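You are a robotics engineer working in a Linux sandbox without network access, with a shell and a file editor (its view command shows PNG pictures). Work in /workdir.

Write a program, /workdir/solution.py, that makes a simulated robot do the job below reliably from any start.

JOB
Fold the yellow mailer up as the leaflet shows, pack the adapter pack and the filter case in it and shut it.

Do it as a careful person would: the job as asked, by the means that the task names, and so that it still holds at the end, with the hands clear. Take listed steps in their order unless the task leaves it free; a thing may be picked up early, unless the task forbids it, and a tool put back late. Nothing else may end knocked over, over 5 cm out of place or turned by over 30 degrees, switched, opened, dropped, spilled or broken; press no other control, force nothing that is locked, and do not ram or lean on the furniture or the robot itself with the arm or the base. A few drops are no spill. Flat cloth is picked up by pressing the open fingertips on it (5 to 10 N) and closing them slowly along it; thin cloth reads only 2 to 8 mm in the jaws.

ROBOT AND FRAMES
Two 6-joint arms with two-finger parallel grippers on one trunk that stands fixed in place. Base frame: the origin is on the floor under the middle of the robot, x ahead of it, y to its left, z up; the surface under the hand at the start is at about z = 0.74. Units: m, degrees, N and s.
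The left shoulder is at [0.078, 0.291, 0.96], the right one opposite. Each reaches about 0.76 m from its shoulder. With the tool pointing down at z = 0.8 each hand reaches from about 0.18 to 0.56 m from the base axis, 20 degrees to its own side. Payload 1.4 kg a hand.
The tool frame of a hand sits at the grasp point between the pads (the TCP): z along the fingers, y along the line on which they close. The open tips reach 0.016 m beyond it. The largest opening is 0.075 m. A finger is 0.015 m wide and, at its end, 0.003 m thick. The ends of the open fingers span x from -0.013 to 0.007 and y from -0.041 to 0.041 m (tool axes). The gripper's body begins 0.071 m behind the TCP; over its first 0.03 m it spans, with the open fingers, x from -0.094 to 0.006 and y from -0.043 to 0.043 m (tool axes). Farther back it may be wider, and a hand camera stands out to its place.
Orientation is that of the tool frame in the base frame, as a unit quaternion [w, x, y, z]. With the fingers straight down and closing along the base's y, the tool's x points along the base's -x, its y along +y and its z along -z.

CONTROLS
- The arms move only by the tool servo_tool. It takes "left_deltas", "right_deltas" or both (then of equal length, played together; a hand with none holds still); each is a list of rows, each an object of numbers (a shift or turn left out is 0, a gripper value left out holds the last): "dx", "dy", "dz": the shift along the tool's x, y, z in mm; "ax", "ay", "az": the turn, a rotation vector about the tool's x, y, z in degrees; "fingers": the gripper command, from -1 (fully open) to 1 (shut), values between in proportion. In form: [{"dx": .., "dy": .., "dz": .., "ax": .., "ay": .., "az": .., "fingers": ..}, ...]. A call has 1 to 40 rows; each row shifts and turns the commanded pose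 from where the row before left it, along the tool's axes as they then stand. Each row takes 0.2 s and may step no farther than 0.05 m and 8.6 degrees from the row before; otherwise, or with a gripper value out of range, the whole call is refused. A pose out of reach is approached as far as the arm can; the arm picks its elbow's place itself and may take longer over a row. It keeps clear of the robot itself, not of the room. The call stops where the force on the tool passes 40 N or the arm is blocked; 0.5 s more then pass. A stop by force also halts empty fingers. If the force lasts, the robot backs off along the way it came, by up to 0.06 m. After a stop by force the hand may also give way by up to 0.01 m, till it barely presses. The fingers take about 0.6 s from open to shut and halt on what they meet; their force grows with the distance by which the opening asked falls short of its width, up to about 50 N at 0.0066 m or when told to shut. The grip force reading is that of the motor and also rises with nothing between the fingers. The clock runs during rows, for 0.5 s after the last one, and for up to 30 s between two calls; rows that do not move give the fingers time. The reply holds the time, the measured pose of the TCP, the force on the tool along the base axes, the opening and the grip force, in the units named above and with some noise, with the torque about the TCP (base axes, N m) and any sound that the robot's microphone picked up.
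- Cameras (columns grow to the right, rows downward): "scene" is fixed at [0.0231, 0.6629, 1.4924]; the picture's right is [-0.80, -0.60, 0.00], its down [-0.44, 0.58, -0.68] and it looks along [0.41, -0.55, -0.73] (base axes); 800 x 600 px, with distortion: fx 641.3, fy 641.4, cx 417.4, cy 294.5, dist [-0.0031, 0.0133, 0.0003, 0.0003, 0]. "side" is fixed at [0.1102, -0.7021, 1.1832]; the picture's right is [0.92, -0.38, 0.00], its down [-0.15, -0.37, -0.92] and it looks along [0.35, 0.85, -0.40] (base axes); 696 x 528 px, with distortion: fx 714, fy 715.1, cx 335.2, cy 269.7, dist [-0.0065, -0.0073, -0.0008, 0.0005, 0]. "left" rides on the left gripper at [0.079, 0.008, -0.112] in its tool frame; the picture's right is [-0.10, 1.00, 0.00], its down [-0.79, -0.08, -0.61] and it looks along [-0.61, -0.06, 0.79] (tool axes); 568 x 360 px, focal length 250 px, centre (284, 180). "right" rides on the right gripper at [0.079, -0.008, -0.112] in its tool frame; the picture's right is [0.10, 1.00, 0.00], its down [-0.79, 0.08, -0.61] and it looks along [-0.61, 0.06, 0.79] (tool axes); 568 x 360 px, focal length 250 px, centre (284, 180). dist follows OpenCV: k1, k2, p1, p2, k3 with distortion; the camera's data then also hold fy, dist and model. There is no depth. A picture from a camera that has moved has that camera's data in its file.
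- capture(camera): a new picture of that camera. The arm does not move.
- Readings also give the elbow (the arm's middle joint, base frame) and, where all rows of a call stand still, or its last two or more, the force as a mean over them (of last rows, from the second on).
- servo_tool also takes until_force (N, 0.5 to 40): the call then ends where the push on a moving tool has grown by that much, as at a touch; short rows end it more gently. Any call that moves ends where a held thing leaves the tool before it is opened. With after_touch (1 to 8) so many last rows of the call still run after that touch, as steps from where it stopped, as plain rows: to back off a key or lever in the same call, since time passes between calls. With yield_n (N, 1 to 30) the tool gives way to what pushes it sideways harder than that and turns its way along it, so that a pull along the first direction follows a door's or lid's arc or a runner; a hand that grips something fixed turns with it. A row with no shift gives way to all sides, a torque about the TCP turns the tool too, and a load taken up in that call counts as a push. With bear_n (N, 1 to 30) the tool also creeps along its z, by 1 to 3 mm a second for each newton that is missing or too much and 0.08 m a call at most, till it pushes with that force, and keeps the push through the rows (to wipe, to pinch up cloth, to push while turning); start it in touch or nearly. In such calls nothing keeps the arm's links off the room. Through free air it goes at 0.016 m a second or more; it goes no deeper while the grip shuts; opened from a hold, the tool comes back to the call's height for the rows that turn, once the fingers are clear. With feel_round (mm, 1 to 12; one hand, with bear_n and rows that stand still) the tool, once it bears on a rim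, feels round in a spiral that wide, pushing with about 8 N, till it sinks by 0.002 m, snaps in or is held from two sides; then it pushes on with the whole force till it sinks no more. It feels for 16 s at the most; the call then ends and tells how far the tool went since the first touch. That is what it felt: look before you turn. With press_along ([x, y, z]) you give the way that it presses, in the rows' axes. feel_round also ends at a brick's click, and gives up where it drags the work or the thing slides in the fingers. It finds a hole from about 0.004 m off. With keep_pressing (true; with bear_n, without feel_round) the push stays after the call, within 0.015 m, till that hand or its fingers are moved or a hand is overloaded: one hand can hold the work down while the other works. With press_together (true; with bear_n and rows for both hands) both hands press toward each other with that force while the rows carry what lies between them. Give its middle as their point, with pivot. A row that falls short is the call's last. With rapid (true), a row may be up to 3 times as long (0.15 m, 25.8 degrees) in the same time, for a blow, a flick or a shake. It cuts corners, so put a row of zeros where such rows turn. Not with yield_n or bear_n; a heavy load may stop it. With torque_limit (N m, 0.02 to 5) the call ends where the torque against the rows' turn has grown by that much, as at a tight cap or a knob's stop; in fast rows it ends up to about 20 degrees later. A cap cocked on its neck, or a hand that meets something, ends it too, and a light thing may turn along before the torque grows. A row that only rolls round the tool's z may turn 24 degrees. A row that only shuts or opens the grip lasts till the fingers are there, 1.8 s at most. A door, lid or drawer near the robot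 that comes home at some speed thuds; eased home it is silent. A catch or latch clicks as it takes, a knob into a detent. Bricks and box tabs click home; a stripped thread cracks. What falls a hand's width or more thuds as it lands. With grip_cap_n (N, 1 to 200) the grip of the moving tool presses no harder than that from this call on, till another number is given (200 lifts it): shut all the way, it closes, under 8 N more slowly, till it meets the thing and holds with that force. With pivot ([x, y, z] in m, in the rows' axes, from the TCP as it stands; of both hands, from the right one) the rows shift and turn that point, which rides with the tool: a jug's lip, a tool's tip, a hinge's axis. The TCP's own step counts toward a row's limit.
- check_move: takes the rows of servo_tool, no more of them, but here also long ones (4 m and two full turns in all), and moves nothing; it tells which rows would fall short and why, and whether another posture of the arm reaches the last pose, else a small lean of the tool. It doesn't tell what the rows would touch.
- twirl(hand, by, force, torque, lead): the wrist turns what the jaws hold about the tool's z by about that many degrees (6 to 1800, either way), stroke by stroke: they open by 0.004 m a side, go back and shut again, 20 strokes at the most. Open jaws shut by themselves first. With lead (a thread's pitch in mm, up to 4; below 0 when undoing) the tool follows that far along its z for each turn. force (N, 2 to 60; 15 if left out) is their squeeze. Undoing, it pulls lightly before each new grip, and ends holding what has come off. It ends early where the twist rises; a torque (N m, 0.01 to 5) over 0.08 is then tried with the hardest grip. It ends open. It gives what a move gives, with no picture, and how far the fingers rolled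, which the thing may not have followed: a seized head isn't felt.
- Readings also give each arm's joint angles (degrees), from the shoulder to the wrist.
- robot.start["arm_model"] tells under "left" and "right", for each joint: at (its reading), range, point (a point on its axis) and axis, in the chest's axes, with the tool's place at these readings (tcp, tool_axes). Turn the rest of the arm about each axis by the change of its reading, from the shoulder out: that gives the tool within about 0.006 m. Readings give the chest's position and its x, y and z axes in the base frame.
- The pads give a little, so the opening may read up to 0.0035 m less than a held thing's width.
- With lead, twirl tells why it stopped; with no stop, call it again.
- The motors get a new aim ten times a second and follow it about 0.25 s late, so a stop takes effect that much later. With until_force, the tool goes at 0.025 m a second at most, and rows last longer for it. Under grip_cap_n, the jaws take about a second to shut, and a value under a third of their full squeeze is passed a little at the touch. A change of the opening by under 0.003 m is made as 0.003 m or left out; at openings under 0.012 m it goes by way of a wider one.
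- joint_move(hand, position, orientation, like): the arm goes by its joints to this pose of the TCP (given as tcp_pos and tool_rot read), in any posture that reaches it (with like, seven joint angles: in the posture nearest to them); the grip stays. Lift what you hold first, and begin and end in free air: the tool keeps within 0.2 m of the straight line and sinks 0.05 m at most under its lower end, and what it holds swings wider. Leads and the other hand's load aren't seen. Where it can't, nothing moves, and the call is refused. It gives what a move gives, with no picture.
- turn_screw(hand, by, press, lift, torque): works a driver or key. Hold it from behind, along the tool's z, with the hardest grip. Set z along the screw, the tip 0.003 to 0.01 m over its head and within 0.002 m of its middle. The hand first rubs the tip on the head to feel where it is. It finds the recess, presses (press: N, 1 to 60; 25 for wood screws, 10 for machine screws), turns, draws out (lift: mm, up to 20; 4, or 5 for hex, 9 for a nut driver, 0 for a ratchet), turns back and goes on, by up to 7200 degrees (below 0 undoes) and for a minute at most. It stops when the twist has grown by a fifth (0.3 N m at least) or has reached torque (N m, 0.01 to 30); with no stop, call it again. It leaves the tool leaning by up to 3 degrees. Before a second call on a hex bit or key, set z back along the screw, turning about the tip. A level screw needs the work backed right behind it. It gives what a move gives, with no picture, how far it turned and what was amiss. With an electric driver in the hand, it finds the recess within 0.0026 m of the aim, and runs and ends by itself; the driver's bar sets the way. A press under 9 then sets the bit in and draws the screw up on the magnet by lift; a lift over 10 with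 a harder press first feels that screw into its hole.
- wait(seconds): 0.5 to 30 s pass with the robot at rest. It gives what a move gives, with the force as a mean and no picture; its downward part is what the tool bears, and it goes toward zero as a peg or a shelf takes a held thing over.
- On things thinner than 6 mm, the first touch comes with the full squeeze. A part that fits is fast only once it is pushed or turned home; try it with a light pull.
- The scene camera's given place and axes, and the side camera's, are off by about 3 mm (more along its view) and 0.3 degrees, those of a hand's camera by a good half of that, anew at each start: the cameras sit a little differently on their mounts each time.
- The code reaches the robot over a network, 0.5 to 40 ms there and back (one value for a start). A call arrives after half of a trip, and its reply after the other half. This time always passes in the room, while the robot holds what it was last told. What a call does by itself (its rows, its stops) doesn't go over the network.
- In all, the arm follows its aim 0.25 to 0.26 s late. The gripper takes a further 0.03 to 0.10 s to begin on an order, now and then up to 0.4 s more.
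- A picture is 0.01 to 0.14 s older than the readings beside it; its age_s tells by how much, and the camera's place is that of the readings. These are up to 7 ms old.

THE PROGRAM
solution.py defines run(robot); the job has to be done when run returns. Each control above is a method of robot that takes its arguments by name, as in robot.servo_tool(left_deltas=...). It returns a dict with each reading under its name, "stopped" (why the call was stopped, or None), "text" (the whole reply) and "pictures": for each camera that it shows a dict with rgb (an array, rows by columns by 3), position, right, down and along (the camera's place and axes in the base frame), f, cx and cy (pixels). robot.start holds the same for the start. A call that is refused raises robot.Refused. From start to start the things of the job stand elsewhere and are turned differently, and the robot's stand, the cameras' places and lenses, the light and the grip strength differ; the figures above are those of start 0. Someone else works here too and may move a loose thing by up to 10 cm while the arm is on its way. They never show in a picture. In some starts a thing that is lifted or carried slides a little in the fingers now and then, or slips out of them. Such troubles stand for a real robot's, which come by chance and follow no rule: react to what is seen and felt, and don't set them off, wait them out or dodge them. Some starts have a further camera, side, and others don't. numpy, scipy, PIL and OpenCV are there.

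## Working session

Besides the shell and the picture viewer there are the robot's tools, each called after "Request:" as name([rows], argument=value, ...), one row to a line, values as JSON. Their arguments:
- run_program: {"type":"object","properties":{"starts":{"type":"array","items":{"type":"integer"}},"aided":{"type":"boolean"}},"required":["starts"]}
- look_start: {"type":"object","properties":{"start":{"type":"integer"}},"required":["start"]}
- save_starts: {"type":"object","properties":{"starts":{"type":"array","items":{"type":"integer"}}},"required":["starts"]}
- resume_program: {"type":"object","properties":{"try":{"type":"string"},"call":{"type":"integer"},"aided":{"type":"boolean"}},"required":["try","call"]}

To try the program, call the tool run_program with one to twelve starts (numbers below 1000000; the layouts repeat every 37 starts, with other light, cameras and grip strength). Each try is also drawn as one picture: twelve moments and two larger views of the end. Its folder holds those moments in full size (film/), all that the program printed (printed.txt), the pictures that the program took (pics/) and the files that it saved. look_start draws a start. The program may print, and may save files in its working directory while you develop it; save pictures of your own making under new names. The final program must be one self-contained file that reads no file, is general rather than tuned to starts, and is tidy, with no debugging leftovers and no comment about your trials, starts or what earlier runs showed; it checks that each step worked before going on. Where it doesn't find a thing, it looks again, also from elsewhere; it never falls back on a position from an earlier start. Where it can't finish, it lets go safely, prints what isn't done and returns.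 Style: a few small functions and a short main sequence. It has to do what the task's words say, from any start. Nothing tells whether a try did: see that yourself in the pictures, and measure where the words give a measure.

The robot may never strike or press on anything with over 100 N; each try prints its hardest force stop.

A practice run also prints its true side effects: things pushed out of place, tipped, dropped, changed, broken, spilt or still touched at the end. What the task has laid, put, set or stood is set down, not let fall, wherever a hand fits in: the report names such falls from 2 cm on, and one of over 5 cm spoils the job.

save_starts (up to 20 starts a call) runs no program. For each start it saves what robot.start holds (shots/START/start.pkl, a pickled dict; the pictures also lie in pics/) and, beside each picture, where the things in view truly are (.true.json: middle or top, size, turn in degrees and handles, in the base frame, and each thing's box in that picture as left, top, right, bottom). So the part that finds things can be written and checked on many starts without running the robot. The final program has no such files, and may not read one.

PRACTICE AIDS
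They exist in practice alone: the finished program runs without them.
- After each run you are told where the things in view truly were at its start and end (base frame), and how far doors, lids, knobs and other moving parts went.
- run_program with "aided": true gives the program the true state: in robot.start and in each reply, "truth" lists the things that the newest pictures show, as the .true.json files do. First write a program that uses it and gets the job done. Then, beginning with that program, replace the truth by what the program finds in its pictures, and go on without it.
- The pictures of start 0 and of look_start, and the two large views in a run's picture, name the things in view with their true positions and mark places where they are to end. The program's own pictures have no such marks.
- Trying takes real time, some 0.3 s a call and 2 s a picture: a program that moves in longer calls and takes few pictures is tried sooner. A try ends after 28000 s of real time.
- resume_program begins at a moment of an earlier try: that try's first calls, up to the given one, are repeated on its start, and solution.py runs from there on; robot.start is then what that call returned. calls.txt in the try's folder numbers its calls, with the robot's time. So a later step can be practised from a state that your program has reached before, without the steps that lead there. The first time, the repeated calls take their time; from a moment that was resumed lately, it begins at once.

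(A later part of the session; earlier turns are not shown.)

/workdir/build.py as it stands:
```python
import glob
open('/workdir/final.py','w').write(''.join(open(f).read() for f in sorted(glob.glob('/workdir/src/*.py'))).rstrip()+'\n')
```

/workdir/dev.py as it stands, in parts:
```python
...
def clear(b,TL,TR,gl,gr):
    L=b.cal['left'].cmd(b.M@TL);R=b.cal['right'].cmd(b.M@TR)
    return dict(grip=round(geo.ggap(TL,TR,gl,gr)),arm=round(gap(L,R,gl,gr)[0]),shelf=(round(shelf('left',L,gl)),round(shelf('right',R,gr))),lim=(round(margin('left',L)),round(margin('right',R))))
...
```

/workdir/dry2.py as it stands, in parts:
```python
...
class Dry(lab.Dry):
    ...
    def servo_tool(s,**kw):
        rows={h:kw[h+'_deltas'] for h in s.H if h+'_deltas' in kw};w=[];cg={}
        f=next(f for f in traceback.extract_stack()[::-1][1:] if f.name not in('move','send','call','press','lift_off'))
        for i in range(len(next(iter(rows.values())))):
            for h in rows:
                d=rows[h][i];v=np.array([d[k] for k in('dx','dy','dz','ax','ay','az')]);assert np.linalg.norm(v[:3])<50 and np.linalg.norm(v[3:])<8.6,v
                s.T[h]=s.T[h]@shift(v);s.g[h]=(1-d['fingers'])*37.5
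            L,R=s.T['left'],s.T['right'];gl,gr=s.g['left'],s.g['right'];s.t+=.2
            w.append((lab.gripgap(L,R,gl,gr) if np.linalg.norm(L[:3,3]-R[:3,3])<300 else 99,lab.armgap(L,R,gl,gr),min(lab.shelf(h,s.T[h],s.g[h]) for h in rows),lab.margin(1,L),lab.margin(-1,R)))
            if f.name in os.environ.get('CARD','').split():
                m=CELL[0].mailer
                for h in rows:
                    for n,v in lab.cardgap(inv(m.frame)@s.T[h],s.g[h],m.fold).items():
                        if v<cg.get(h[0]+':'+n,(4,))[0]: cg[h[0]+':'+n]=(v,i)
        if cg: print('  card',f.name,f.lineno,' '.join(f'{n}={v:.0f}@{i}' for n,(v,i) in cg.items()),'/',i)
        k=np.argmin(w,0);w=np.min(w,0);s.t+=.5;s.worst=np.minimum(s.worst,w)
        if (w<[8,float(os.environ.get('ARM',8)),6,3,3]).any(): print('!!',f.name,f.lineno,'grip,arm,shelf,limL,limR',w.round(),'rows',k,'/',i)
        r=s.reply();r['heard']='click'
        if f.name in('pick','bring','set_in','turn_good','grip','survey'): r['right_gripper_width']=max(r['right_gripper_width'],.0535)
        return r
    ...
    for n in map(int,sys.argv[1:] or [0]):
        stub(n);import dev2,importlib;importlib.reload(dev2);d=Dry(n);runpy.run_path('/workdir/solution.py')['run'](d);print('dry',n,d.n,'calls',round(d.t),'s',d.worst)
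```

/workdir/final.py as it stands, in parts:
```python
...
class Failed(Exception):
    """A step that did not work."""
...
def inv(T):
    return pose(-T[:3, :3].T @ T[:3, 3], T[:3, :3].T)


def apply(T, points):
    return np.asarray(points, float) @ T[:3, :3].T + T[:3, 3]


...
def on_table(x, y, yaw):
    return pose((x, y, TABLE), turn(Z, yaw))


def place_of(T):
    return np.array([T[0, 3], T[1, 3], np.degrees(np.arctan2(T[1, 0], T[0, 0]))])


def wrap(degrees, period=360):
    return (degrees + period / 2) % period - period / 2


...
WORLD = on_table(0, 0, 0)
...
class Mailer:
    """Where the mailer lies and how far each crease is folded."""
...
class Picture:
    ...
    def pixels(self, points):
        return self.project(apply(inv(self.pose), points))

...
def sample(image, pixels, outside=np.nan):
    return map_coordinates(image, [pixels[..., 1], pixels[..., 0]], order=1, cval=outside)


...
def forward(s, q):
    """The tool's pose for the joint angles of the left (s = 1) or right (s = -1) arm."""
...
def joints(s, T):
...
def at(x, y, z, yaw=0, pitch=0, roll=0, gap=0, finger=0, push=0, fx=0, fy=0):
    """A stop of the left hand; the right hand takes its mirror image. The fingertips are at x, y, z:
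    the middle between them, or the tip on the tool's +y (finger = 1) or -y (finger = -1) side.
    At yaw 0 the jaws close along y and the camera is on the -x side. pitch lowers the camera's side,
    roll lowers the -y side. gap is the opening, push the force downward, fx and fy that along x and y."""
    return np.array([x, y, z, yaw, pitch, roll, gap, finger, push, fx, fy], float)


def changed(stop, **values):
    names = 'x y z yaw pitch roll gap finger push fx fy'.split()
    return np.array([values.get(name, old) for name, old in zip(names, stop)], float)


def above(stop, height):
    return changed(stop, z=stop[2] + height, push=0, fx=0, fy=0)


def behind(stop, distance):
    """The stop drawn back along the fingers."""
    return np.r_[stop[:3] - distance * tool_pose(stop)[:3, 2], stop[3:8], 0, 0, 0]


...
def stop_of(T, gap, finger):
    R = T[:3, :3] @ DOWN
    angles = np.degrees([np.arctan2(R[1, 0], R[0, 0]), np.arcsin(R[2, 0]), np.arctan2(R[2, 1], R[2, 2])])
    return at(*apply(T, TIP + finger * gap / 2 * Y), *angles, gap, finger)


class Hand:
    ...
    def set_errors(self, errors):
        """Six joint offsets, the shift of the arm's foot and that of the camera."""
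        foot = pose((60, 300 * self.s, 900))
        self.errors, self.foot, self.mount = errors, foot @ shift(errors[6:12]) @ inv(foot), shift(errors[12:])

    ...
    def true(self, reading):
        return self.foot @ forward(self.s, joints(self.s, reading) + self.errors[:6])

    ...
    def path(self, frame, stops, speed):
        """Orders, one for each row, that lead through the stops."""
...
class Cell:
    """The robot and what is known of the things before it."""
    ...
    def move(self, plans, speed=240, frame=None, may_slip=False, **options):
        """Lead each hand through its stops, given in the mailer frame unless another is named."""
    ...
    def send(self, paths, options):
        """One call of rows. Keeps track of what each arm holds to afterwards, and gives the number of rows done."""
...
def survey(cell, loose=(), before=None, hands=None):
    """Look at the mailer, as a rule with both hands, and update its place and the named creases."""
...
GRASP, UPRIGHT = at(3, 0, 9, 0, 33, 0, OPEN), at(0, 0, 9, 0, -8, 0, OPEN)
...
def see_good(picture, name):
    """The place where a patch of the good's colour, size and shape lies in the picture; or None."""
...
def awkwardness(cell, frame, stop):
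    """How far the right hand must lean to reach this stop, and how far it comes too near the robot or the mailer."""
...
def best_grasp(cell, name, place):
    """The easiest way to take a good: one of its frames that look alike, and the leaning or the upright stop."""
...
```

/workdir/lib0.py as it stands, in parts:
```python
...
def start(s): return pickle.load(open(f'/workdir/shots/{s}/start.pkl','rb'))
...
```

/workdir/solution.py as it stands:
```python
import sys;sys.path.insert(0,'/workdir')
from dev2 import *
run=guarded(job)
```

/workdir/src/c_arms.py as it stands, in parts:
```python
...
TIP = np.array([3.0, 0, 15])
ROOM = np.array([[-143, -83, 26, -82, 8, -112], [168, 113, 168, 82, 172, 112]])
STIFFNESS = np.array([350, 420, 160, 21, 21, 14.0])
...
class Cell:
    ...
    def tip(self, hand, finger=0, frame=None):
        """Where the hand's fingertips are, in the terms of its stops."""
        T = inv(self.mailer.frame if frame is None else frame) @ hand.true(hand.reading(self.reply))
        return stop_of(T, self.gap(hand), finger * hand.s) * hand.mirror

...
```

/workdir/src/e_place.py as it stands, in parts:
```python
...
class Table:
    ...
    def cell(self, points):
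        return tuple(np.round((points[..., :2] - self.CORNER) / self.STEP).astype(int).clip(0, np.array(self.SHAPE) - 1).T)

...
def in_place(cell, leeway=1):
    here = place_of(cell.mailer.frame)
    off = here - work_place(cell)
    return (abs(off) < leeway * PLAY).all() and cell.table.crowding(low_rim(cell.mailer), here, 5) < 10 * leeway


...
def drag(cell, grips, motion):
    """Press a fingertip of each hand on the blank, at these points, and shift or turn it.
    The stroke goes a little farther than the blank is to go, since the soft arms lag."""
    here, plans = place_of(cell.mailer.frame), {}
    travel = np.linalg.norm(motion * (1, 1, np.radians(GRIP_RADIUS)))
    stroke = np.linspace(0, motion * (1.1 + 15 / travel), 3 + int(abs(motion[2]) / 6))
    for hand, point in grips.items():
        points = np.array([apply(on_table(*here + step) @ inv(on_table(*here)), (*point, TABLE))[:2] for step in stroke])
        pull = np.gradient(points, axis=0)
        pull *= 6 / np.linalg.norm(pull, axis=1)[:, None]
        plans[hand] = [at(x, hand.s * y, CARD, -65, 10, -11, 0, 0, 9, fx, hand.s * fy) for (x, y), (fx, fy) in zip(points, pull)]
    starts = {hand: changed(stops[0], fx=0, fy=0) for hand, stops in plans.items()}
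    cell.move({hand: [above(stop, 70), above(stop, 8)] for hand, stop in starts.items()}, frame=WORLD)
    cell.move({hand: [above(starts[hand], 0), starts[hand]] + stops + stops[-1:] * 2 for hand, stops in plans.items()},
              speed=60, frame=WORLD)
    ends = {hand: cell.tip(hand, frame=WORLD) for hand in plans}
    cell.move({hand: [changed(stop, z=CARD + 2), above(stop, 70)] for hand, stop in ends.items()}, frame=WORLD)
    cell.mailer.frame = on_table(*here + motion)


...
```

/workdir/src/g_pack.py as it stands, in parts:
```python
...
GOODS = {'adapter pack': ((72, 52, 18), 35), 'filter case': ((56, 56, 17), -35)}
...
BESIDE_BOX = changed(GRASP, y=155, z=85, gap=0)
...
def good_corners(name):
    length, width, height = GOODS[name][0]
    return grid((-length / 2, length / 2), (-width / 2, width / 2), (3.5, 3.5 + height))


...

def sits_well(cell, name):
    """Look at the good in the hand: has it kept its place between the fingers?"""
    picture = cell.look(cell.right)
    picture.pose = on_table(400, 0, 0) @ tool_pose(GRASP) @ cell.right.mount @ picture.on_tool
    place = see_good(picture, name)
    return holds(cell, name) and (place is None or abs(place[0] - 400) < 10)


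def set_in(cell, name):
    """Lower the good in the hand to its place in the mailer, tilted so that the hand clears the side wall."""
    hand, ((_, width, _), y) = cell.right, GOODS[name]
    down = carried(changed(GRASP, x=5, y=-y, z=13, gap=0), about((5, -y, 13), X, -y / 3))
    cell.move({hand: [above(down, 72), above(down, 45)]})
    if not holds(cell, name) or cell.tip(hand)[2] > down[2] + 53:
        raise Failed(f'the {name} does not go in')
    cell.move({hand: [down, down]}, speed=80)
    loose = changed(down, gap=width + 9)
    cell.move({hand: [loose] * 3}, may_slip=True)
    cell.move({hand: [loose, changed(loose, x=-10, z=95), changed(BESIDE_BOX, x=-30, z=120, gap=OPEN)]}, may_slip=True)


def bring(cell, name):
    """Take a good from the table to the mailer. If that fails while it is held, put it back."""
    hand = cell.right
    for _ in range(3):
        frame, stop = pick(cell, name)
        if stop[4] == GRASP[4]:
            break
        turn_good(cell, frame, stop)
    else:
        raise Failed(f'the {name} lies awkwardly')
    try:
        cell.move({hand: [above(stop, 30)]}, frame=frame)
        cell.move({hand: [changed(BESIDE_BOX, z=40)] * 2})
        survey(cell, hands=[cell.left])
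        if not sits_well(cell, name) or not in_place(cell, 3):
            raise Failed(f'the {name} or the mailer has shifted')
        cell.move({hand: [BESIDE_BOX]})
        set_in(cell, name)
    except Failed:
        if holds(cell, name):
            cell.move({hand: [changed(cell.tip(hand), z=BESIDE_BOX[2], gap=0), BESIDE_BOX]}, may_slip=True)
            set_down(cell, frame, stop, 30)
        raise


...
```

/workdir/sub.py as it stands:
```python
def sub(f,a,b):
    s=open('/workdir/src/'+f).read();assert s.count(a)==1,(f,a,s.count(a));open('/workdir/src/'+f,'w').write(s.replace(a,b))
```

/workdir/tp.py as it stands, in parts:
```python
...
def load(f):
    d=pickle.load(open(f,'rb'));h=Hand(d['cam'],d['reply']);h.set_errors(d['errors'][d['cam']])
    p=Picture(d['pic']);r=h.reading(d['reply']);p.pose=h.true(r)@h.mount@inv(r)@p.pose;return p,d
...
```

```bash
cd /workdir; sed -n '/^10[0-9] /p' runs/074_start24/log.txt | cut -c1-200; echo; sed -n '/^25[0-6] /p' runs/074_start35/log.txt | cut -c1-200; cat tp.py | head -30; ls runs/074_start24/film | head -20
```

```text
100 fold_front_wall:916 L[-48,26,100][-1,1,0]w59F[1,1,-2]  fw=84 lfe=0 rfe=0 
101 lift_off:885 R[23,53,101][-2,3,-2]w0F[2,1,-2]   
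102 survey:746 L[-70,129,151][1,2,1]w74F[1,1,0] R[-72,132,147][-1,-2,-3]w75F[1,-1,-1]   
103 survey:747 capture  
104 survey:747 capture  
105 raise_back_wall:943 L[258,70,88][6,-1,27]w73F[-3,3,12] R[-62,50,31][-3,-2,2]w40F[-1,-1,1]  M=(422,265,6,1,0) 
106 raise_back_wall:945 R[-63,50,30][13,-2,-41]w2F[8,9,1]  fw=85 M=(414,263,8,1,0) 
107 back_off:654 L[203,118,140][-2,1,-60]w74F[2,2,-2]  M=(414,264,8,1,0) 
108 back_off:654 L[199,117,140][-7,-1,-60]w74F[9,6,-1]   
109 back_off:654 L[202,115,192][-3,-2,-8]w74F[5,4,-1]  M=(414,264,8,0,0) 

250 find_good:1166 capture  
251 can_reach:615 check_move  
252 pick:1213 R[118,452,51][-27,-6,-57]w75F[-4,-1,-1]   
253 back_off:654 L[-55,171,169][29,-4,-42]w10F[0,0,0]   
254 back_off:654 L[-83,175,211][0,0,0]w20F[1,0,-1]   
255 back_off:654 R[103,449,59][-4,-1,-141]w75F[-3,1,-7]   
256 back_off:654 R[117,449,208][10,-1,8]w75F[3,1,0]   
import glob,pickle,time,re
from final import *
np.set_printoptions(precision=1,suppress=True,linewidth=220)
SHORT={n:''.join(w[0] for w in n.split()) for n in NAMES[1:]};SHORT['lid']='lid'
LONG={v:k for k,v in SHORT.items()}
def load(f):
    d=pickle.load(open(f,'rb'));h=Hand(d['cam'],d['reply']);h.set_errors(d['errors'][d['cam']])
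    p=Picture(d['pic']);r=h.reading(d['reply']);p.pose=h.true(r)@h.mount@inv(r)@p.pose;return p,d
def pairs(pat='runs/*/pic*.pkl'):
    fs=sorted(glob.glob(pat))
    for f in fs:
        n=int(re.search(r'pic(\d+)',f)[1]);g=f.replace(f'pic{n:03d}',f'pic{n+1:03d}')
        if g in fs:
            (a,da),(b,db)=load(f),load(g)
            if da['cam']=='left' and db['cam']=='right': yield f,[a,b],db
def true_mailer(d):
    t=d['truth'];m=t['yellow mailer']
    return Mailer(on_table(m['centre'][0]*1000,m['centre'][1]*1000,m['yaw']+90),{n:t[n]['now'] if n in t else 0. for n in NAMES[1:]})
def names(s): return [LONG[kk] for k in s.split() for kk in ([k] if k in LONG else ['l'+k,'r'+k])]
def overlay(p,m):
    im=p.rgb[...,::-1].clip(0,255).astype(np.uint8).copy()
    for o in np.split(p.pixels(apply(m.frame,carry(panel_poses(m.fold),VERTEX_OWNER,VERTEX))),VERTEX_ENDS): cv2.polylines(im,[np.round(o*16).astype(np.int32)],True,(255,0,0),1,cv2.LINE_AA,4)
    return im
00_0s.png
01_14s.png
02_34s.png
03_53s.png
04_70s.png
05_88s.png
06_103s.png
07_128s.png
08_155s.png
09_190s.png
10_231s.png
11_264s.png
```

```bash
cd /workdir; python - <<'E'
from tp import *
import glob
def im(f):
    p,d=load(f);return p.rgb[...,::-1].clip(0,255).astype(np.uint8)
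a=cv2.imread('runs/074_start24/film/07_128s.png');b=cv2.imread('runs/074_start24/film/08_155s.png');print(a.shape)
fs=[f for f in sorted(glob.glob('runs/074_start29/pic*.pkl')) if pickle.load(open(f,'rb'))['cam']=='left'][:5]
row=[cv2.resize(im(f),None,fx=.7,fy=.7) for f in fs]
f=[f for f in sorted(glob.glob('runs/074_start4/pic*.pkl')) if pickle.load(open(f,'rb'))['where']=='sits_well'][1]
row.append(cv2.resize(im(f),None,fx=.7,fy=.7))
M=np.vstack([np.hstack(row[:3]),np.hstack(row[3:])])
top=np.hstack([cv2.resize(x,(M.shape[1]//2,int(x.shape[0]*M.shape[1]/2/x.shape[1]))) for x in(a,b)])
cv2.imwrite('v/a.png',np.vstack([top,M[:,:top.shape[1]]]))
E
```

```text
(400, 640, 3)
```

View /workdir/v/a.png

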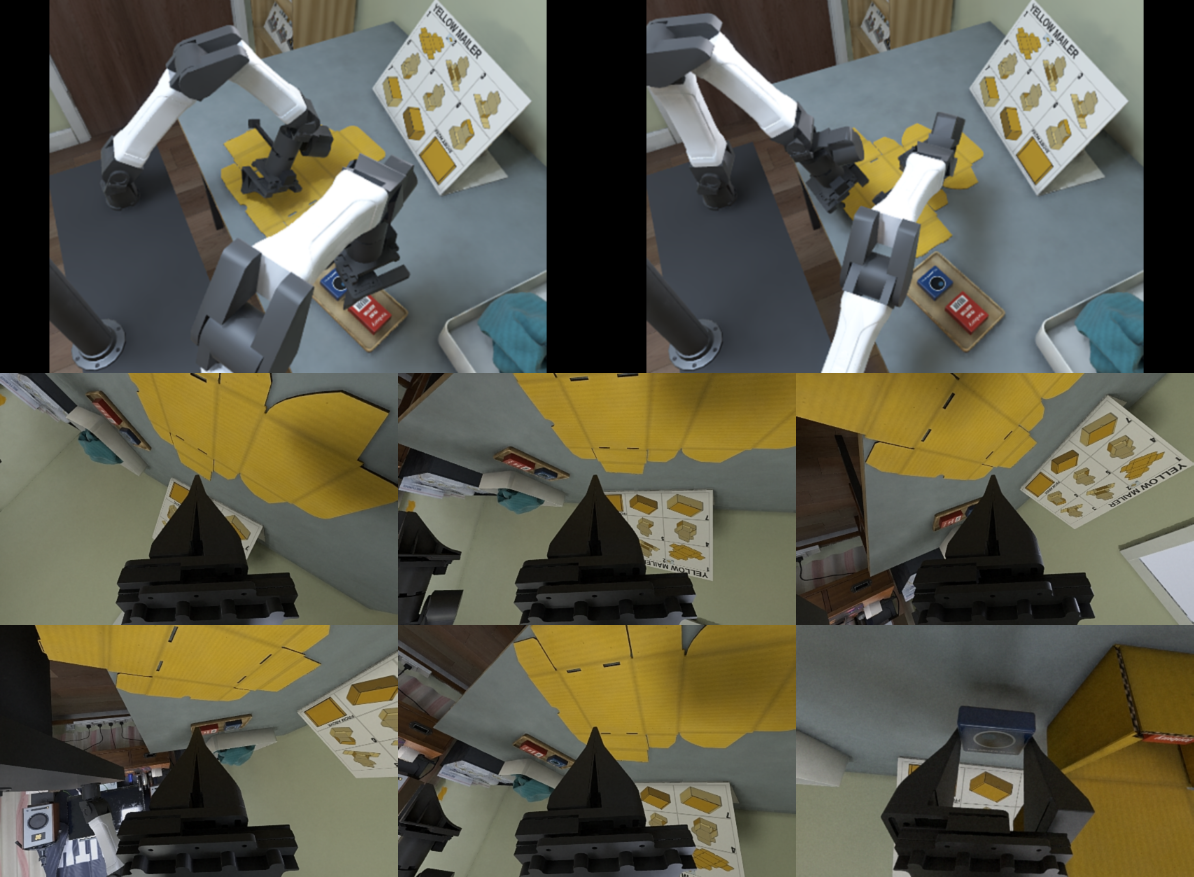

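```bash
cd /workdir; cat env.py | cut -c1-220 | head -40; grep -n "^25[0-2]" runs/074_start35/calls.txt | cut -c1-300; sed -n '/^22[3-9] /p;/^23[0-3] /p' runs/074_start35/log.txt | cut -c1-140; python - <<'E'
from tp import *
import glob
def im(f):
    p,d=load(f);return p.rgb[...,::-1].clip(0,255).astype(np.uint8)
fs=[f for f in sorted(glob.glob('runs/074_start35/pic*.pkl')) if pickle.load(open(f,'rb'))['where']=='find_good']
print(fs[:7])
a=sorted(glob.glob('runs/074_start35/film/*'));print(a[-4:])
row=[cv2.resize(im(f),(454,288)) for f in fs[1:5]]+[cv2.resize(cv2.imread(x)[:,50:-50],(454,288)) for x in (a[0],a[-3])]
cv2.imwrite('v/a.png',np.vstack([np.hstack(row[:3]),np.hstack(row[3:])]))
E
```

```text
import numpy as np,lib0,cv2
from core import *
EDGE=[200,185,296,344,150,283,194,248,146,194,248,197,197,197,146,290,200,200,290,238,195,200,248,245,238,245,293,195,187,286,296,187,296,148,200,300,300]
FOOT={0:(706,480,715,60),1:(700,330,708,-90),2:(770,297,824,-119),3:(866,300,925,-130),4:(664,220,680,-200),5:(811,310,850,-110),6:(722,445,715,20),7:(808,465,706,60),8:(606,358,712,-50),9:(728,370,693,-40),10:(808,410,7
20:(690,258,677,-190),21:(728,160,632,-232),22:(766,226,744,-210),23:(792,290,741,-120),24:(792,510,741,73),25:(830,320,728,-110),26:(872,530,734,124),27:(715,200,712,-225),28:(763,275,677,-155),29:(818,390,840,-50),30:(
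def tray(n):
    t=lib0.truth(n);a,b=t['adapter pack'],t['filter case'];c=(np.array(a['centre'])+b['centre'])*500
    return on_table(c[0],c[1],a['yaw'])
def tray_gap(n,P):
    q=np.abs(apply(inv(tray(n)),P)[:,:2])-(60,100);return (np.linalg.norm(np.maximum(q,0),axis=1)+np.minimum(q.max(1),0)).min()
def foot_gap(n,P):
    a,b=np.array(FOOT[n],float).reshape(2,2);u=(b-a)/np.linalg.norm(b-a);v=np.array([-u[1],u[0]]);L=np.linalg.norm(b-a)
    d=P[:,:2]-(a+b)/2-v*100;q=np.abs(np.c_[d@u,d@v])-(L/2,100);return (np.linalg.norm(np.maximum(q,0),axis=1)+np.minimum(q.max(1),0)).min()
def start_pose(n):
    m=lib0.truth(n)['yellow mailer'];return m['centre'][0]*1000,m['centre'][1]*1000,m['yaw']+90
if __name__=='__main__':
  for n in range(37):
    o=[]
    for x in (340,395,430):
        o.append([next(y for y in range(0,400,5) if tray_gap(n,apply(on_table(x,y,psi),RIM))>10) for psi in (0,10,20)])
    xm=[next((x for x in range(500,250,-5) if foot_gap(n,apply(on_table(x,y,10),RIM))>10),0) for y in (130,180,230,280)]
    print(n,EDGE[n],'ymin',o,'xmax',xm)
250:250 502.7 s capture
251:251 503.0 s check_move
252:252 508.6 s servo_tool
223 can_reach:615 check_move  
224 pick:1213 R[67,438,109][-1,4,2]w75F[1,1,1]   
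225 pick:1214 capture  
226 grip:1200 R[87,443,11][1,5,2]w75F[0,0,2]   
227 grip:1201 R[88,444,11][1,5,2]w51F[0,-1,2]  ada=(543,-291,753,86,0) 
228 bring:1271 R[86,443,38][0,4,-1]w51F[2,0,-3]  ada=(541,-291,779,86,0) 
229 bring:1272 R[-2,157,37][-5,2,-3]w51F[-2,-1,0]  ada=(419,-20,781,97,1) 
230 survey:746 L[-56,171,169][-1,1,-1]w0F[1,-1,0]   
231 survey:747 capture  
232 sits_well:1241 capture  
233 bring:1276 R[6,157,84][3,2,-1]w51F[-2,-2,-1]  ada=(428,-16,827,97,0) 
['runs/074_start35/pic222.pkl', 'runs/074_start35/pic250.pkl', 'runs/074_start35/pic268.pkl', 'runs/074_start35/pic270.pkl', 'runs/074_start35/pic272.pkl', 'runs/074_start35/pic274.pkl', 'runs/074_start35/pic285.pkl']
['runs/074_start35/film/08_314s.png', 'runs/074_start35/film/09_390s.png', 'runs/074_start35/film/10_515s.png', 'runs/074_start35/film/11_615s.png']
```

View /workdir/v/a.png

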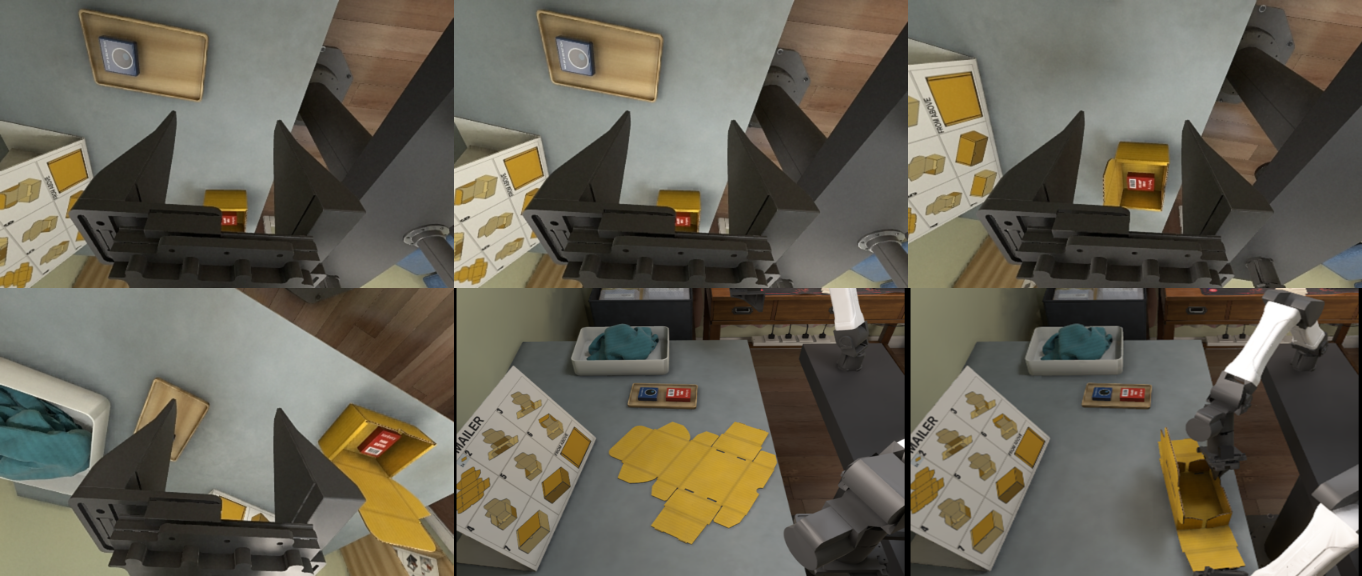

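```bash
cd /workdir; cat > /tmp/r.py <<'E'
import sys;sys.path.insert(0,'/workdir')
from tp import *
import final
p,d=load('runs/074_start35/pic250.pkl')
class R: start=d['reply']
c=Cell(R);c.mailer=Mailer(d['frame'],d['fold'])
for h in c.hands:h.set_errors(d['errors'][h.name])
c.can_reach=lambda *a:True
pl=see_good(p,'filter case');print(pl,c.right.errors)
fr,stop=best_grasp(c,'filter case',pl);print(place_of(fr),stop)
view=behind(changed(stop,pitch=min(stop[4],10)),100)
for o,g in c.right.path(fr,[above(view,30),view],240): print(stop_of(inv(WORLD)@c.right.true(o),75,0)[:6],joints(-1,o))
for a in range(0,360,90):
    f=on_table(*pl[:2],pl[2]+a);print(place_of(f)[2].round(),awkwardness(c,f,GRASP).round(),awkwardness(c,f,UPRIGHT).round())
E
python /tmp/r.py; grep -h "252\|253" runs/074_start35/printed.txt | head -2 | cut -c1-100
```

```text
[ 616.1 -300.9   -4. ] [-0.3 -0.4 -0.1  4.6  0.3  1.7  4.5  0.3 -5.7 -0.8  0.  -0.3  1.4  0.4 -2.8  0.1  0.2  0. ]
[ 616.1 -300.9   -4. ] [ 3.  0.  9.  0. 33.  0. 75.  0.  0.  0.  0.]
[ 447.7 -327.2  232.1   82.1    0.8   -1.9] [  2.6  25.2  71.1  77.4  88.4 -81.7]
[ 461.7 -324.7  223.5   74.3    1.7   -2. ] [  2.4  29.8  66.2  77.4  87.8 -74. ]
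[ 475.7 -322.2  214.9   66.5    2.8   -2.1] [  2.1  34.3  61.1  77.4  87.3 -66.5]
[ 489.7 -319.8  206.3   58.7    3.9   -2.2] [  1.8  38.6  55.8  77.4  86.8 -58.9]
[ 503.7 -317.3  197.7   50.9    5.1   -2.3] [  1.5  42.9  50.4  77.4  86.4 -51.4]
[ 517.7 -314.8  189.1   43.1    6.5   -2.3] [  1.1  47.2  44.9  77.4  86.2 -43.9]
[ 531.7 -312.3  180.5   35.4    8.    -2.3] [  0.8  51.4  39.2  77.4  86.2 -36.3]
[ 545.7 -309.8  171.9   27.6    9.6   -2.1] [  0.6  55.6  33.4  77.4  86.4 -28.7]
[ 559.7 -307.4  163.2   19.7   11.4   -1.9] [  0.4  59.8  27.3  77.4  86.8 -21.1]
[ 573.6 -304.9  154.7   12.    13.8   -1.5] [  0.2  61.5  26.1  74.5  87.5 -13.5]
[ 587.5 -302.4  146.     4.    16.2   -0.7] [ 0.1 62.6 26.1 70.9 88.4 -5.7]
[ 601.6 -299.9  137.4   -4.2   18.5    0.6] [ 0.1 63.8 26.1 67.4 89.5  2.1]
[ 601.6 -299.9  107.4   -4.1   16.3    0.4] [ 0.2 67.2 26.1 66.2 89.5  2.1]
-4.0 0.0 24.0
86.0 5.0 8.0
176.0 67.0 55.0
-94.0 8.0 5.0
  !STOP 252 pick stopped in row 15 (right hand): the force on the tool passed its limit at 40 N (the
  !STOP 253 back_off stopped in row 1 (right hand): the force on the tool passed its limit at 40 N (
```

```bash
cd /workdir; grep -E "^(2[0-9][0-9]) (pick|grip|bring|set_down)" runs/074_start2/log.txt | grep -v capture | sed -n '6,26p' | cut -c1-130; sed -n '250,258p' runs/074_start35/calls.txt; python -c "
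import cv2,numpy as np
a=cv2.imread('runs/074_start35/film/10_515s.png');b=cv2.imread('runs/074_start35/film/11_615s.png');cv2.imwrite('v/a.png',np.hstack([a,b]))"
```

```text
223 bring:1280 R[-1,155,85][-4,0,0]w55F[-2,-3,2]  fil=(406,-12,832,97,1) 
224 set_down:1223 R[195,383,10][-1,0,1]w55F[-3,0,-1]  bw=90 fil=(628,-214,754,160,0) 
225 set_down:1224 R[194,382,119][-2,-1,0]w75F[1,0,-1]  fil=(629,-214,752,160,0) 
238 pick:1213 R[178,400,105][-3,0,-2]w75F[1,-1,-3]   
240 grip:1200 R[194,381,10][-1,0,1]w75F[11,0,-2]   
241 grip:1201 R[195,380,10][0,-1,1]w55F[-5,-1,0]  fil=(627,-213,754,160,0) 
242 bring:1271 R[195,380,41][0,-1,2]w55F[-9,-1,2]  fil=(627,-213,784,160,0) 
243 bring:1272 R[1,157,42][-2,2,2]w55F[-2,-3,1]  M=(383,162,7,0,0) ada=(375,195,752,97,0) fil=(406,-12,788,97,1) 
247 bring:1280 R[2,157,86][-1,2,1]w55F[-4,-3,-2]  fil=(399,7,833,97,1) 
248 set_down:1223 R[199,400,10][-1,0,1]w55F[-1,1,1]  fil=(626,-214,753,160,0) 
249 set_down:1224 R[201,400,123][1,-1,4]w75F[-6,0,-1]  fil=(627,-214,752,160,0) 
262 pick:1213 R[175,403,108][-2,1,0]w75F[5,1,0]   
264 grip:1200 R[205,407,21][8,3,12]w75F[-6,0,11]  fil=(630,-246,752,160,0) 
265 grip:1201 R[211,408,22][13,4,13]w0F[2,0,9]  fil=(644,-224,752,160,0) 
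278 pick:1213 R[196,418,108][1,0,0]w75F[-6,-1,0]   
280 grip:1200 R[217,420,9][1,0,0]w75F[3,1,1]   
281 grip:1201 R[217,420,9][1,0,0]w55F[0,0,0]  fil=(643,-228,752,161,0) 
282 bring:1271 R[218,419,37][2,-1,-2]w55F[12,2,-2]  fil=(644,-227,780,161,0) 
283 bring:1272 R[2,155,41][-1,0,1]w55F[2,1,-2]  M=(379,175,9,0,0) ada=(372,205,752,99,0) fil=(399,8,787,-173,1) 
287 bring:1280 R[2,155,86][-1,0,1]w55F[-3,-4,0]  fil=(403,21,833,-173,1) 
288 set_down:1223 R[204,439,10][0,0,1]w55F[-4,-2,2]  fil=(642,-226,754,161,0) 
250 502.7 s capture
251 503.0 s check_move
252 508.6 s servo_tool
253 509.5 s servo_tool
254 510.7 s servo_tool
255 512.3 s servo_tool
256 514.5 s servo_tool
257 517.2 s servo_tool
258 517.2 s capture
```

View /workdir/v/a.png

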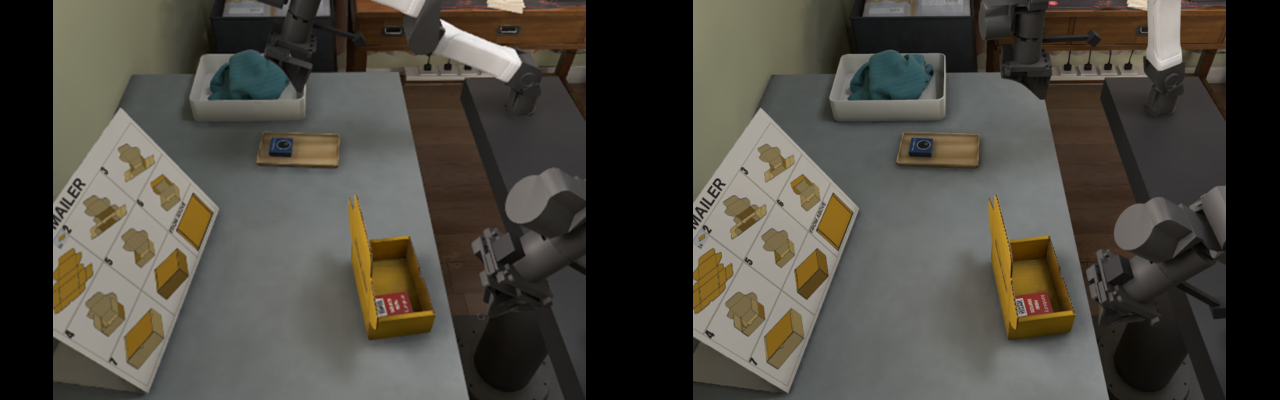

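```bash
cd /workdir; python - <<'E'
import re
s=open('dry2.py').read()
s=s.replace("            if f.name in os.environ.get('CARD'","            for h in rows:\n                e=joints(1 if h=='left' else -1,s.T[h])[2];k=(f.name,h[0]);ELB[k]=min(ELB.get(k,999),e)\n            if f.name in os.environ.get('CARD'")
s=s.replace("CELL=[]","CELL=[];ELB={}").replace("s.worst)","s.worst)").replace("'s',d.worst)","'s',d.worst,' '.join(f'{k[0]}/{k[1]}={v:.0f}' for k,v in ELB.items() if v<float(os.environ.get('ELB',0))));ELB.clear()")
open('dry2.py','w').write(s)
E
ELB=48 python dry2.py 0 6 22 24 35 2 31 2>&1 | grep ^dry | cut -c1-330
python - <<'E'
import pickle,glob,numpy as np
D=[]
for f in sorted(glob.glob('/workdir/runs/0*/log.pkl')):
    for e in pickle.load(open(f,'rb')):
        r=e.get('r') or {}
        for h in('left','right'):
            if h+'_joint angles' in r: D.append((r[h+'_joint angles'][3],np.linalg.norm(r[h+'_wrist_force'][:2])))
for f in glob.glob('/workdir/runs/07[34]*/pic*.pkl'):
    r=pickle.load(open(f,'rb'))['reply']
    for h in('left','right'): D.append((r[h+'_joint angles'][3],np.linalg.norm(r[h+'_wrist_force'][:2])))
D=np.array(D)
for a in (0,20,25,30,35,40,45,50,60,80):
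    k=(D[:,0]>=a)&(D[:,0]<a+(20 if a in(0,60,80) else 10 if a==50 else 5))
    if k.any(): print(a,k.sum(),np.percentile(D[k,1],[50,90,100]).round())
E
```

```text
dry 0 275 calls 526 s [11.  16.3 26.4  6.   6. ] fold_ear/r=47 fold_wing/r=37 shut_lid/r=34
dry 6 287 calls 545 s [ 9.4 20.4 12.3  5.9  6. ] sight_blank/r=37 survey/r=38 drag/r=26 fold_front_wall/r=30 raise_back_wall/l=26 fold_ear/r=26 fold_wing/r=37 shut_lid/r=34
dry 22 279 calls 533 s [11.5 12.2  6.8  6.   6. ] drag/l=47 drag/r=26 fold_ear/r=34 pick/r=46 fold_wing/r=26 shut_lid/r=26
dry 24 280 calls 535 s [ 9.2 19.5 22.2  5.9  6. ] sight_blank/r=26 drag/r=26 survey/r=34 fold_front_wall/r=26 raise_back_wall/l=26 fold_back_wall/l=47 fold_ear/r=26 fold_ear/l=42 right_back_wall/l=47 tip_up_by_front/r=33 fold_side/r=40 fold_wing/r=37 shut_lid/r=34
dry 35 279 calls 534 s [11.2 11.1 24.3  6.   6. ] drag/r=26 pick/r=26 grip/r=43 fold_wing/r=46 shut_lid/r=47
dry 2 279 calls 531 s [11.2 11.2 24.3  6.   6. ] drag/r=26 pick/r=26 grip/r=26 bring/r=26 fold_wing/r=46 shut_lid/r=47
dry 31 287 calls 547 s [ 9.2 19.5 22.2  5.9  6. ] sight_blank/r=26 survey/r=34 drag/r=26 fold_front_wall/r=26 raise_back_wall/l=26 fold_back_wall/l=47 fold_ear/r=26 fold_ear/l=42 right_back_wall/l=47 tip_up_by_front/r=33 fold_side/r=40 pick/r=26 grip/r=45 fold_wing/r=37 shut_lid/r=34
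20 1 [5. 5. 5.]
25 11 [5. 7. 9.]
30 2 [9. 9. 9.]
35 1 [7. 7. 7.]
40 4 [12. 12. 12.]
45 9 [ 7. 11. 11.]
50 34 [ 5.  9. 11.]
60 176 [ 3.  6. 10.]
80 855 [ 2.  4. 24.]
```

```bash
cd /workdir; cp solution.py sol_dev.py; cat > solution.py <<'E'
import sys;sys.path.insert(0,'/workdir')
from dev2 import *
def run(robot):
    c=Cell(robot);h=c.right
    print([j['range'] for j in robot.start['arm_model']['right']['joints']] if 'joints' in robot.start['arm_model']['right'] else str(robot.start['arm_model']['right'])[:600])
    c.move({c.left:[at(320,400,250)],h:[at(430,330,240,-90,0,0,75)]},frame=WORLD)
    def go(q,n):
        q0=joints(-1,h.told)
        c.send({h:[(forward(-1,a),75) for a in np.linspace(q0,q,n+1)[1:]]+[(forward(-1,np.array(q,float)),75)]*2},{})
        r=c.reply;print(np.array(q),np.delete(r['right_joint angles'],2)-q,r['right_wrist_force'],r['clock'],(r['stopped'] or '')[:40],re.findall('short by.{25}',r['text']))
    go([1.1,47.2,44.9,77.4,86.2,-43.9],7)
    go([0.4,59.8,27.3,77.4,86.8,-21.1],3)
    go([0.1,63.8,26.1,67.4,89.5,2.1],3)
    go([0.2,67.2,26.1,66.2,89.5,2.1],1)
    go([0.2,67.2,32,60,89.5,2.1],2)
    go([0.2,60,40,60,89.5,2.1],2)
    go([0.2,50,26,60,89.5,2.1],4)
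    go([0.2,70,26,40,89.5,2.1],6)
    go([0.2,70,34,30,89.5,2.1],3)
E
```

```text
(no output)
```

Request:
run_program(starts=[35], aided=true)

```text
start 35: the program ran to its end; ended at 19 s after 10 calls; force stops 2, the hardest at 40 N; side effects: none; picture: runs/075_start35/film.png
truly, at the start (base frame, m): yellow mailer middle [0.454, 0.049, 0.741], turned -121.0 degrees; adapter pack middle [0.544, -0.286, 0.753], turned 86.0 degrees; yellow mailer inside top [0.457, 0.047, 0.743], turned -121.0 degrees; filter case middle [0.634, -0.292, 0.752], turned 86.0 degrees; yellow mailer left front ear middle [0.436, 0.188, 0.741], turned to -0.0 degrees (shut 90.0, open 0.0); yellow mailer left inner wall middle [0.549, 0.209, 0.741], turned to 0.0 degrees (shut 90.0, open 0.0); yellow mailer front wall middle [0.379, 0.094, 0.741], turned to 0.0 degrees (shut 90.0, open 0.0); yellow mailer left wall top middle [0.532, 0.181, 0.741], turned to 0.0 degrees (shut 90.0, open 0.0); yellow mailer left outer wall middle [0.515, 0.152, 0.741], turned to -0.0 degrees (shut 90.0, open 0.0)
truly, at the end (base frame, m): yellow mailer middle [0.454, 0.049, 0.741], turned -121.0 degrees; adapter pack middle [0.544, -0.286, 0.753], turned 86.0 degrees; yellow mailer inside top [0.457, 0.047, 0.743], turned -121.0 degrees; filter case middle [0.634, -0.292, 0.752], turned 86.0 degrees; goods tray middle [0.589, -0.289, 0.746], turned 86.0 degrees; teal t-shirt middle [0.719, -0.532, 0.79], its own corners (two of the hem, then the upper outer ends) [[0.676, -0.63, 0.746], [0.694, -0.598, 0.745], [0.759, -0.629, 0.775], [0.744, -0.628, 0.748]], the middle of its top edge [0.74, -0.473, 0.823], 12% lying open; yellow mailer tuck flap middle [0.672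, -0.08, 0.741], turned to -0.0 degrees (shut 90.0, open 0.0); washing basket middle [0.725, -0.528, 0.775], turned 180.0 degrees; yellow mailer right lid wing middle [0.552, -0.125, 0.741], turned to 0.0 degrees (shut 90.0, open 0.0); yellow mailer lid middle [0.602, -0.039, 0.741], turned to -0.0 degrees (shut 90.0, open 0.0); yellow mailer right back ear middle [0.471, -0.089, 0.741], turned to 0.0 degrees (shut 90.0, open 0.0); yellow mailer left front ear middle [0.436, 0.188, 0.741], turned to -0.0 degrees (shut 90.0, open 0.0); yellow mailer left lid wing middle [0.654, 0.046, 0.741], turned to 0.0 degrees (shut 90.0, open 0.0); yellow mailer back wall middle [0.529, 0.005, 0.741], turned to -0.0 degrees (shut 90.0, open 0.0); yellow mailer left inner wall middle [0.549, 0.209, 0.741], turned to 0.0 degrees (shut 90.0, open 0.0); yellow mailer left wall top middle [0.532, 0.181, 0.741], turned to 0.0 degrees (shut 90.0, open 0.0)
truly, parts that move: yellow mailer left front ear turns from 90 (shut) to 0 (open) degrees: -0 at the start, -0 to -0 on the way, -0 at the end; yellow mailer left inner wall turns from 90 (shut) to 0 (open) degrees: 0 at the start, 0 to 0 on the way, 0 at the end; yellow mailer front wall turns from 90 (shut) to 0 (open) degrees: 0 at the start, 0 to 0 on the way, 0 at the end; yellow mailer left wall top turns from 90 (shut) to 0 (open) degrees: 0 at the start, 0 to 0 on the way, 0 at the end; yellow mailer left outer wall turns from 90 (shut) to 0 (open) degrees: -0 at the start, -0 to -0 on the way, -0 at the end; yellow mailer right inner wall turns from 90 (shut) to 0 (open) degrees: 0 at the start, 0 to 0 on the way, 0 at the end; yellow mailer right lid wing turns from 90 (shut) to 0 (open) degrees: 0 at the start, 0 to 0 on the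 way, 0 at the end; yellow mailer right back ear turns from 90 (shut) to 0 (open) degrees: 0 at the start, 0 to 0 on the way, 0 at the end
{'at': [-44.47, 23.88, 0.0, 81.79, 74.1, 90.41, -44.39], 'range': [[-148.0, 173.0], [-88.0, 118.0], [0.0, 0.0], [2.0, 175.0], [-88.0, 88.0], [2.0, 178.0], [-118.0, 118.0]], 'point': [[0.06, -0.3, -0.0409], [0.0743, -0.314, 0.0], [0.0743, -0.314, 0.0], [0.1505, -0.3888, 0.2414], [0.3305, -0.5654, 0.233], [0.3588, -0.5933, 0.1592], [0.3306, -0.566, 0.1237]], 'axis': [[0.0, 0.0, 1.0], [0.7005, 0.7136, 0.0], [0.0, 0.0, 0.0], [0.7005, 0.7136, 0.0], [0.7005, 0.7136, 0.0], [-0.7136, 0.7005, -0.0041], [-0.0022, -0.008, -1.0]], 'slides': [False, False, False, False, False, False, False], 'tcp': [0.2863
[  1.1  47.2  44.9  77.4  86.2 -43.9] [ 0.  -0.6  1.5 -1.1  0.1 -0.3] [2.8, -0.2, 1.1] 5.5  []
[  0.4  59.8  27.3  77.4  86.8 -21.1] [ 0.1 -0.6  1.3 -2.3 -0.1 -0.3] [-9.9, 0.1, -2.2] 7.1  []
[ 0.1 63.8 26.1 67.4 89.5  2.1] [ 0.3  2.8  2.   3.5 -0.2  0. ] [9.0, -0.9, -0.3] 9.7 stopped in row 5 (right hand): the force []
[ 0.2 67.2 26.1 66.2 89.5  2.1] [-0.1 -0.7  1.5 -0.9 -0.2 -0.2] [9.1, 1.1, 0.2] 10.8  []
[ 0.2 67.2 32.  60.  89.5  2.1] [ 0.   1.3 -2.7  1.2 -0.2 -0.1] [8.6, -0.1, 0.4] 12.1  []
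[ 0.2 60.  40.  60.  89.5  2.1] [-0.1  0.7 -1.   0.2 -0.2 -0.2] [11.9, -0.1, 0.9] 13.4  []
[ 0.2 50.  26.  60.  89.5  2.1] [-0.1 -0.5  1.1 -1.6 -0.4 -0.2] [-5.7, 0.2, -3.0] 15.2  []
[ 0.2 70.  26.  40.  89.5  2.1] [-0.3  1.8  4.1  0.9 -0.3 -0.2] [-5.3, -0.1, -5.5] 17.7 stopped in row 8 (right hand): the force []
[ 0.2 70.  34.  30.  89.5  2.1] [ 0.2 -0.4 -0.2 -0.6  0.2  0. ] [10.7, -0.7, -1.0] 19.2  []
```

```bash
cd /workdir; cp sol_dev.py solution.py; python - <<'E'
from sub import sub
sub('c_arms.py','[-143, -83, 26, -82','[-143, -83, 40, -82')
sub('e_place.py','CARD, -65, 10, -11,','CARD, -65, 9, -4,')
s=open('src/g_pack.py').read()
i=s.index('def sits_well');j=s.index('def set_in');open('src/g_pack.py','w').write(s[:i]+s[j:])
sub('g_pack.py','''    try:
        cell.move({hand: [above(stop, 30)]}, frame=frame)
        cell.move({hand: [changed(BESIDE_BOX, z=40)] * 2})
        survey(cell, hands=[cell.left])
        if not sits_well(cell, name) or not in_place(cell, 3):
            raise Failed(f'the {name} or the mailer has shifted')
''','''    way_in = [changed(BESIDE_BOX, y=max(cell.tip(hand)[1], 200), z=40), changed(BESIDE_BOX, z=40)]
    try:
        cell.move({hand: [above(stop, 30)]}, frame=frame)
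        cell.move({hand: way_in})
        survey(cell, hands=[cell.left])
        if not in_place(cell, 3):
            raise Failed('the mailer has shifted')
''')
sub('g_pack.py',"gap=0), BESIDE_BOX]}, may_slip=True)","gap=0), BESIDE_BOX] + way_in[::-1]}, may_slip=True)")
E
python build.py; cat > t_good3.py <<'E'
from tp import *
import sys,final
bad=[];n=0
for f in sorted(glob.glob('runs/07*/pic*.pkl')):
    d=pickle.load(open(f,'rb'))
    if d['where'] not in('find_good','pick','see_packed'): continue
    p,d=load(f)
    for name in GOODS:
        t=d['truth'].get(name)
        if not t or t['centre'][2]>.76: continue
        tr=np.array([t['centre'][0]*1000,t['centre'][1]*1000,t['yaw']+90]);px=p.pixels(apply(on_table(*tr),good_corners(name)))
        inbox=(abs(apply(inv(d['frame']),(*tr[:2],740)))<(60,90,9)).all()
        vis=(px>0).all() and (px<(568,360)).all() and sample(p.unhidden,px.mean(0)[None],0)[0]>.5 and px[:,1].max()<200+ (60 if abs(px[:,0].mean()-284)<50 else 0) and inbox==(d['where']=='see_packed')
        r=see_good(p,name);n+=vis
        e=None if r is None else np.r_[r[:2]-tr[:2],wrap(r[2]-tr[2],90)]
        lim=(22,22,9) if d['where']=='find_good' else (6,6,4)
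        if (vis and (e is None or (abs(e)>lim).any())) or (e is not None and abs(e).max()>25): print(f[5:],d['where'],name[:3],vis,e);bad.append((f,px))
print(n,len(bad))
ims=[]
for f,px in bad[:24]:
    p,d=load(f);c=px.mean(0).astype(int);im=cv2.copyMakeBorder(p.rgb[...,::-1].clip(0,255).astype(np.uint8),70,70,70,70,0)[c[1]:c[1]+140,c[0]:c[0]+140];ims.append(im if im.shape[:2]==(140,140) else np.zeros((140,140,3),np.uint8))
if ims:
    ims+=[ims[0]*0]*(-len(ims)%8);cv2.imwrite('v/a.png',np.vstack([np.hstack(ims[i:i+8]) for i in range(0,len(ims),8)]))
E
python t_good3.py
```

```text
071_start0/pic179.pkl see_packed ada True [43.6 24.6  0.5]
071_start0/pic193.pkl see_packed ada True None
071_start0/pic206.pkl see_packed ada True None
073_start22/pic192.pkl pick ada True [12.3  8.8  0.5]
073_start22/pic206.pkl see_packed ada True [8.2 5.9 0.8]
073_start22/pic210.pkl see_packed ada True [8.3 6.1 0.8]
073_start22/pic215.pkl pick fil True [8.3 5.5 1.2]
073_start22/pic229.pkl see_packed ada True [8.2 5.7 0.5]
073_start8/pic192.pkl find_good fil True None
073_start8/pic214.pkl find_good fil True None
073_start8/pic223.pkl find_good fil True None
073_start8/pic246.pkl find_good fil True None
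074_start2/pic205.pkl see_packed ada True [-7.4  3.5  0. ]
074_start2/pic209.pkl see_packed ada True [-7.3  3.7  0. ]
074_start2/pic233.pkl see_packed ada True [-7.3  4.1  0.5]
074_start2/pic257.pkl see_packed ada True [-8.   3.3  0.5]
074_start2/pic273.pkl see_packed ada True [-7.2  2.7 -0.2]
074_start2/pic297.pkl see_packed ada True [-7.9  2.8  0. ]
074_start25/pic229.pkl pick ada True [-9.   4.2  0. ]
074_start25/pic247.pkl see_packed ada True [-12.9   3.9   0.2]
074_start25/pic251.pkl see_packed ada True [-13.2   4.    0.2]
074_start25/pic275.pkl see_packed ada True [-13.2   3.8   0.2]
074_start25/pic299.pkl see_packed ada True [-13.2   3.5   0.2]
074_start25/pic305.pkl pick fil True [-13.7   1.3   0.5]
074_start25/pic323.pkl see_packed ada True [-13.1   3.5   0.2]
074_start33/pic195.pkl find_good fil True None
074_start33/pic198.pkl pick ada True [ 7.1 -4.5  0.2]
074_start33/pic295.pkl find_good fil True None
074_start35/pic225.pkl pick ada True [-10.8  -5.   -0.5]
074_start35/pic243.pkl see_packed ada True [-10.4  -0.6  -0.5]
074_start35/pic247.pkl see_packed ada True [-9.8 -0.3  0.2]
074_start35/pic265.pkl see_packed ada True [-9.4 -0.9 -0.5]
074_start35/pic268.pkl find_good fil True None
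074_start35/pic282.pkl see_packed ada True [-10.2  -0.3   0.2]
074_start35/pic285.pkl find_good fil True None
074_start35/pic299.pkl see_packed ada True [-10.  -0.   1.]
074_start35/pic302.pkl find_good fil True None
074_start35/pic316.pkl see_packed ada True [-9.7 -1.1 -0.5]
074_start4/pic225.pkl find_good fil True None
074_start4/pic253.pkl find_good fil True None
074_start4/pic281.pkl find_good fil True None
074_start4/pic309.pkl find_good fil True None
074_start8/pic192.pkl find_good fil True None
074_start8/pic221.pkl find_good fil True None
074_start8/pic249.pkl find_good fil True None
141 45
```

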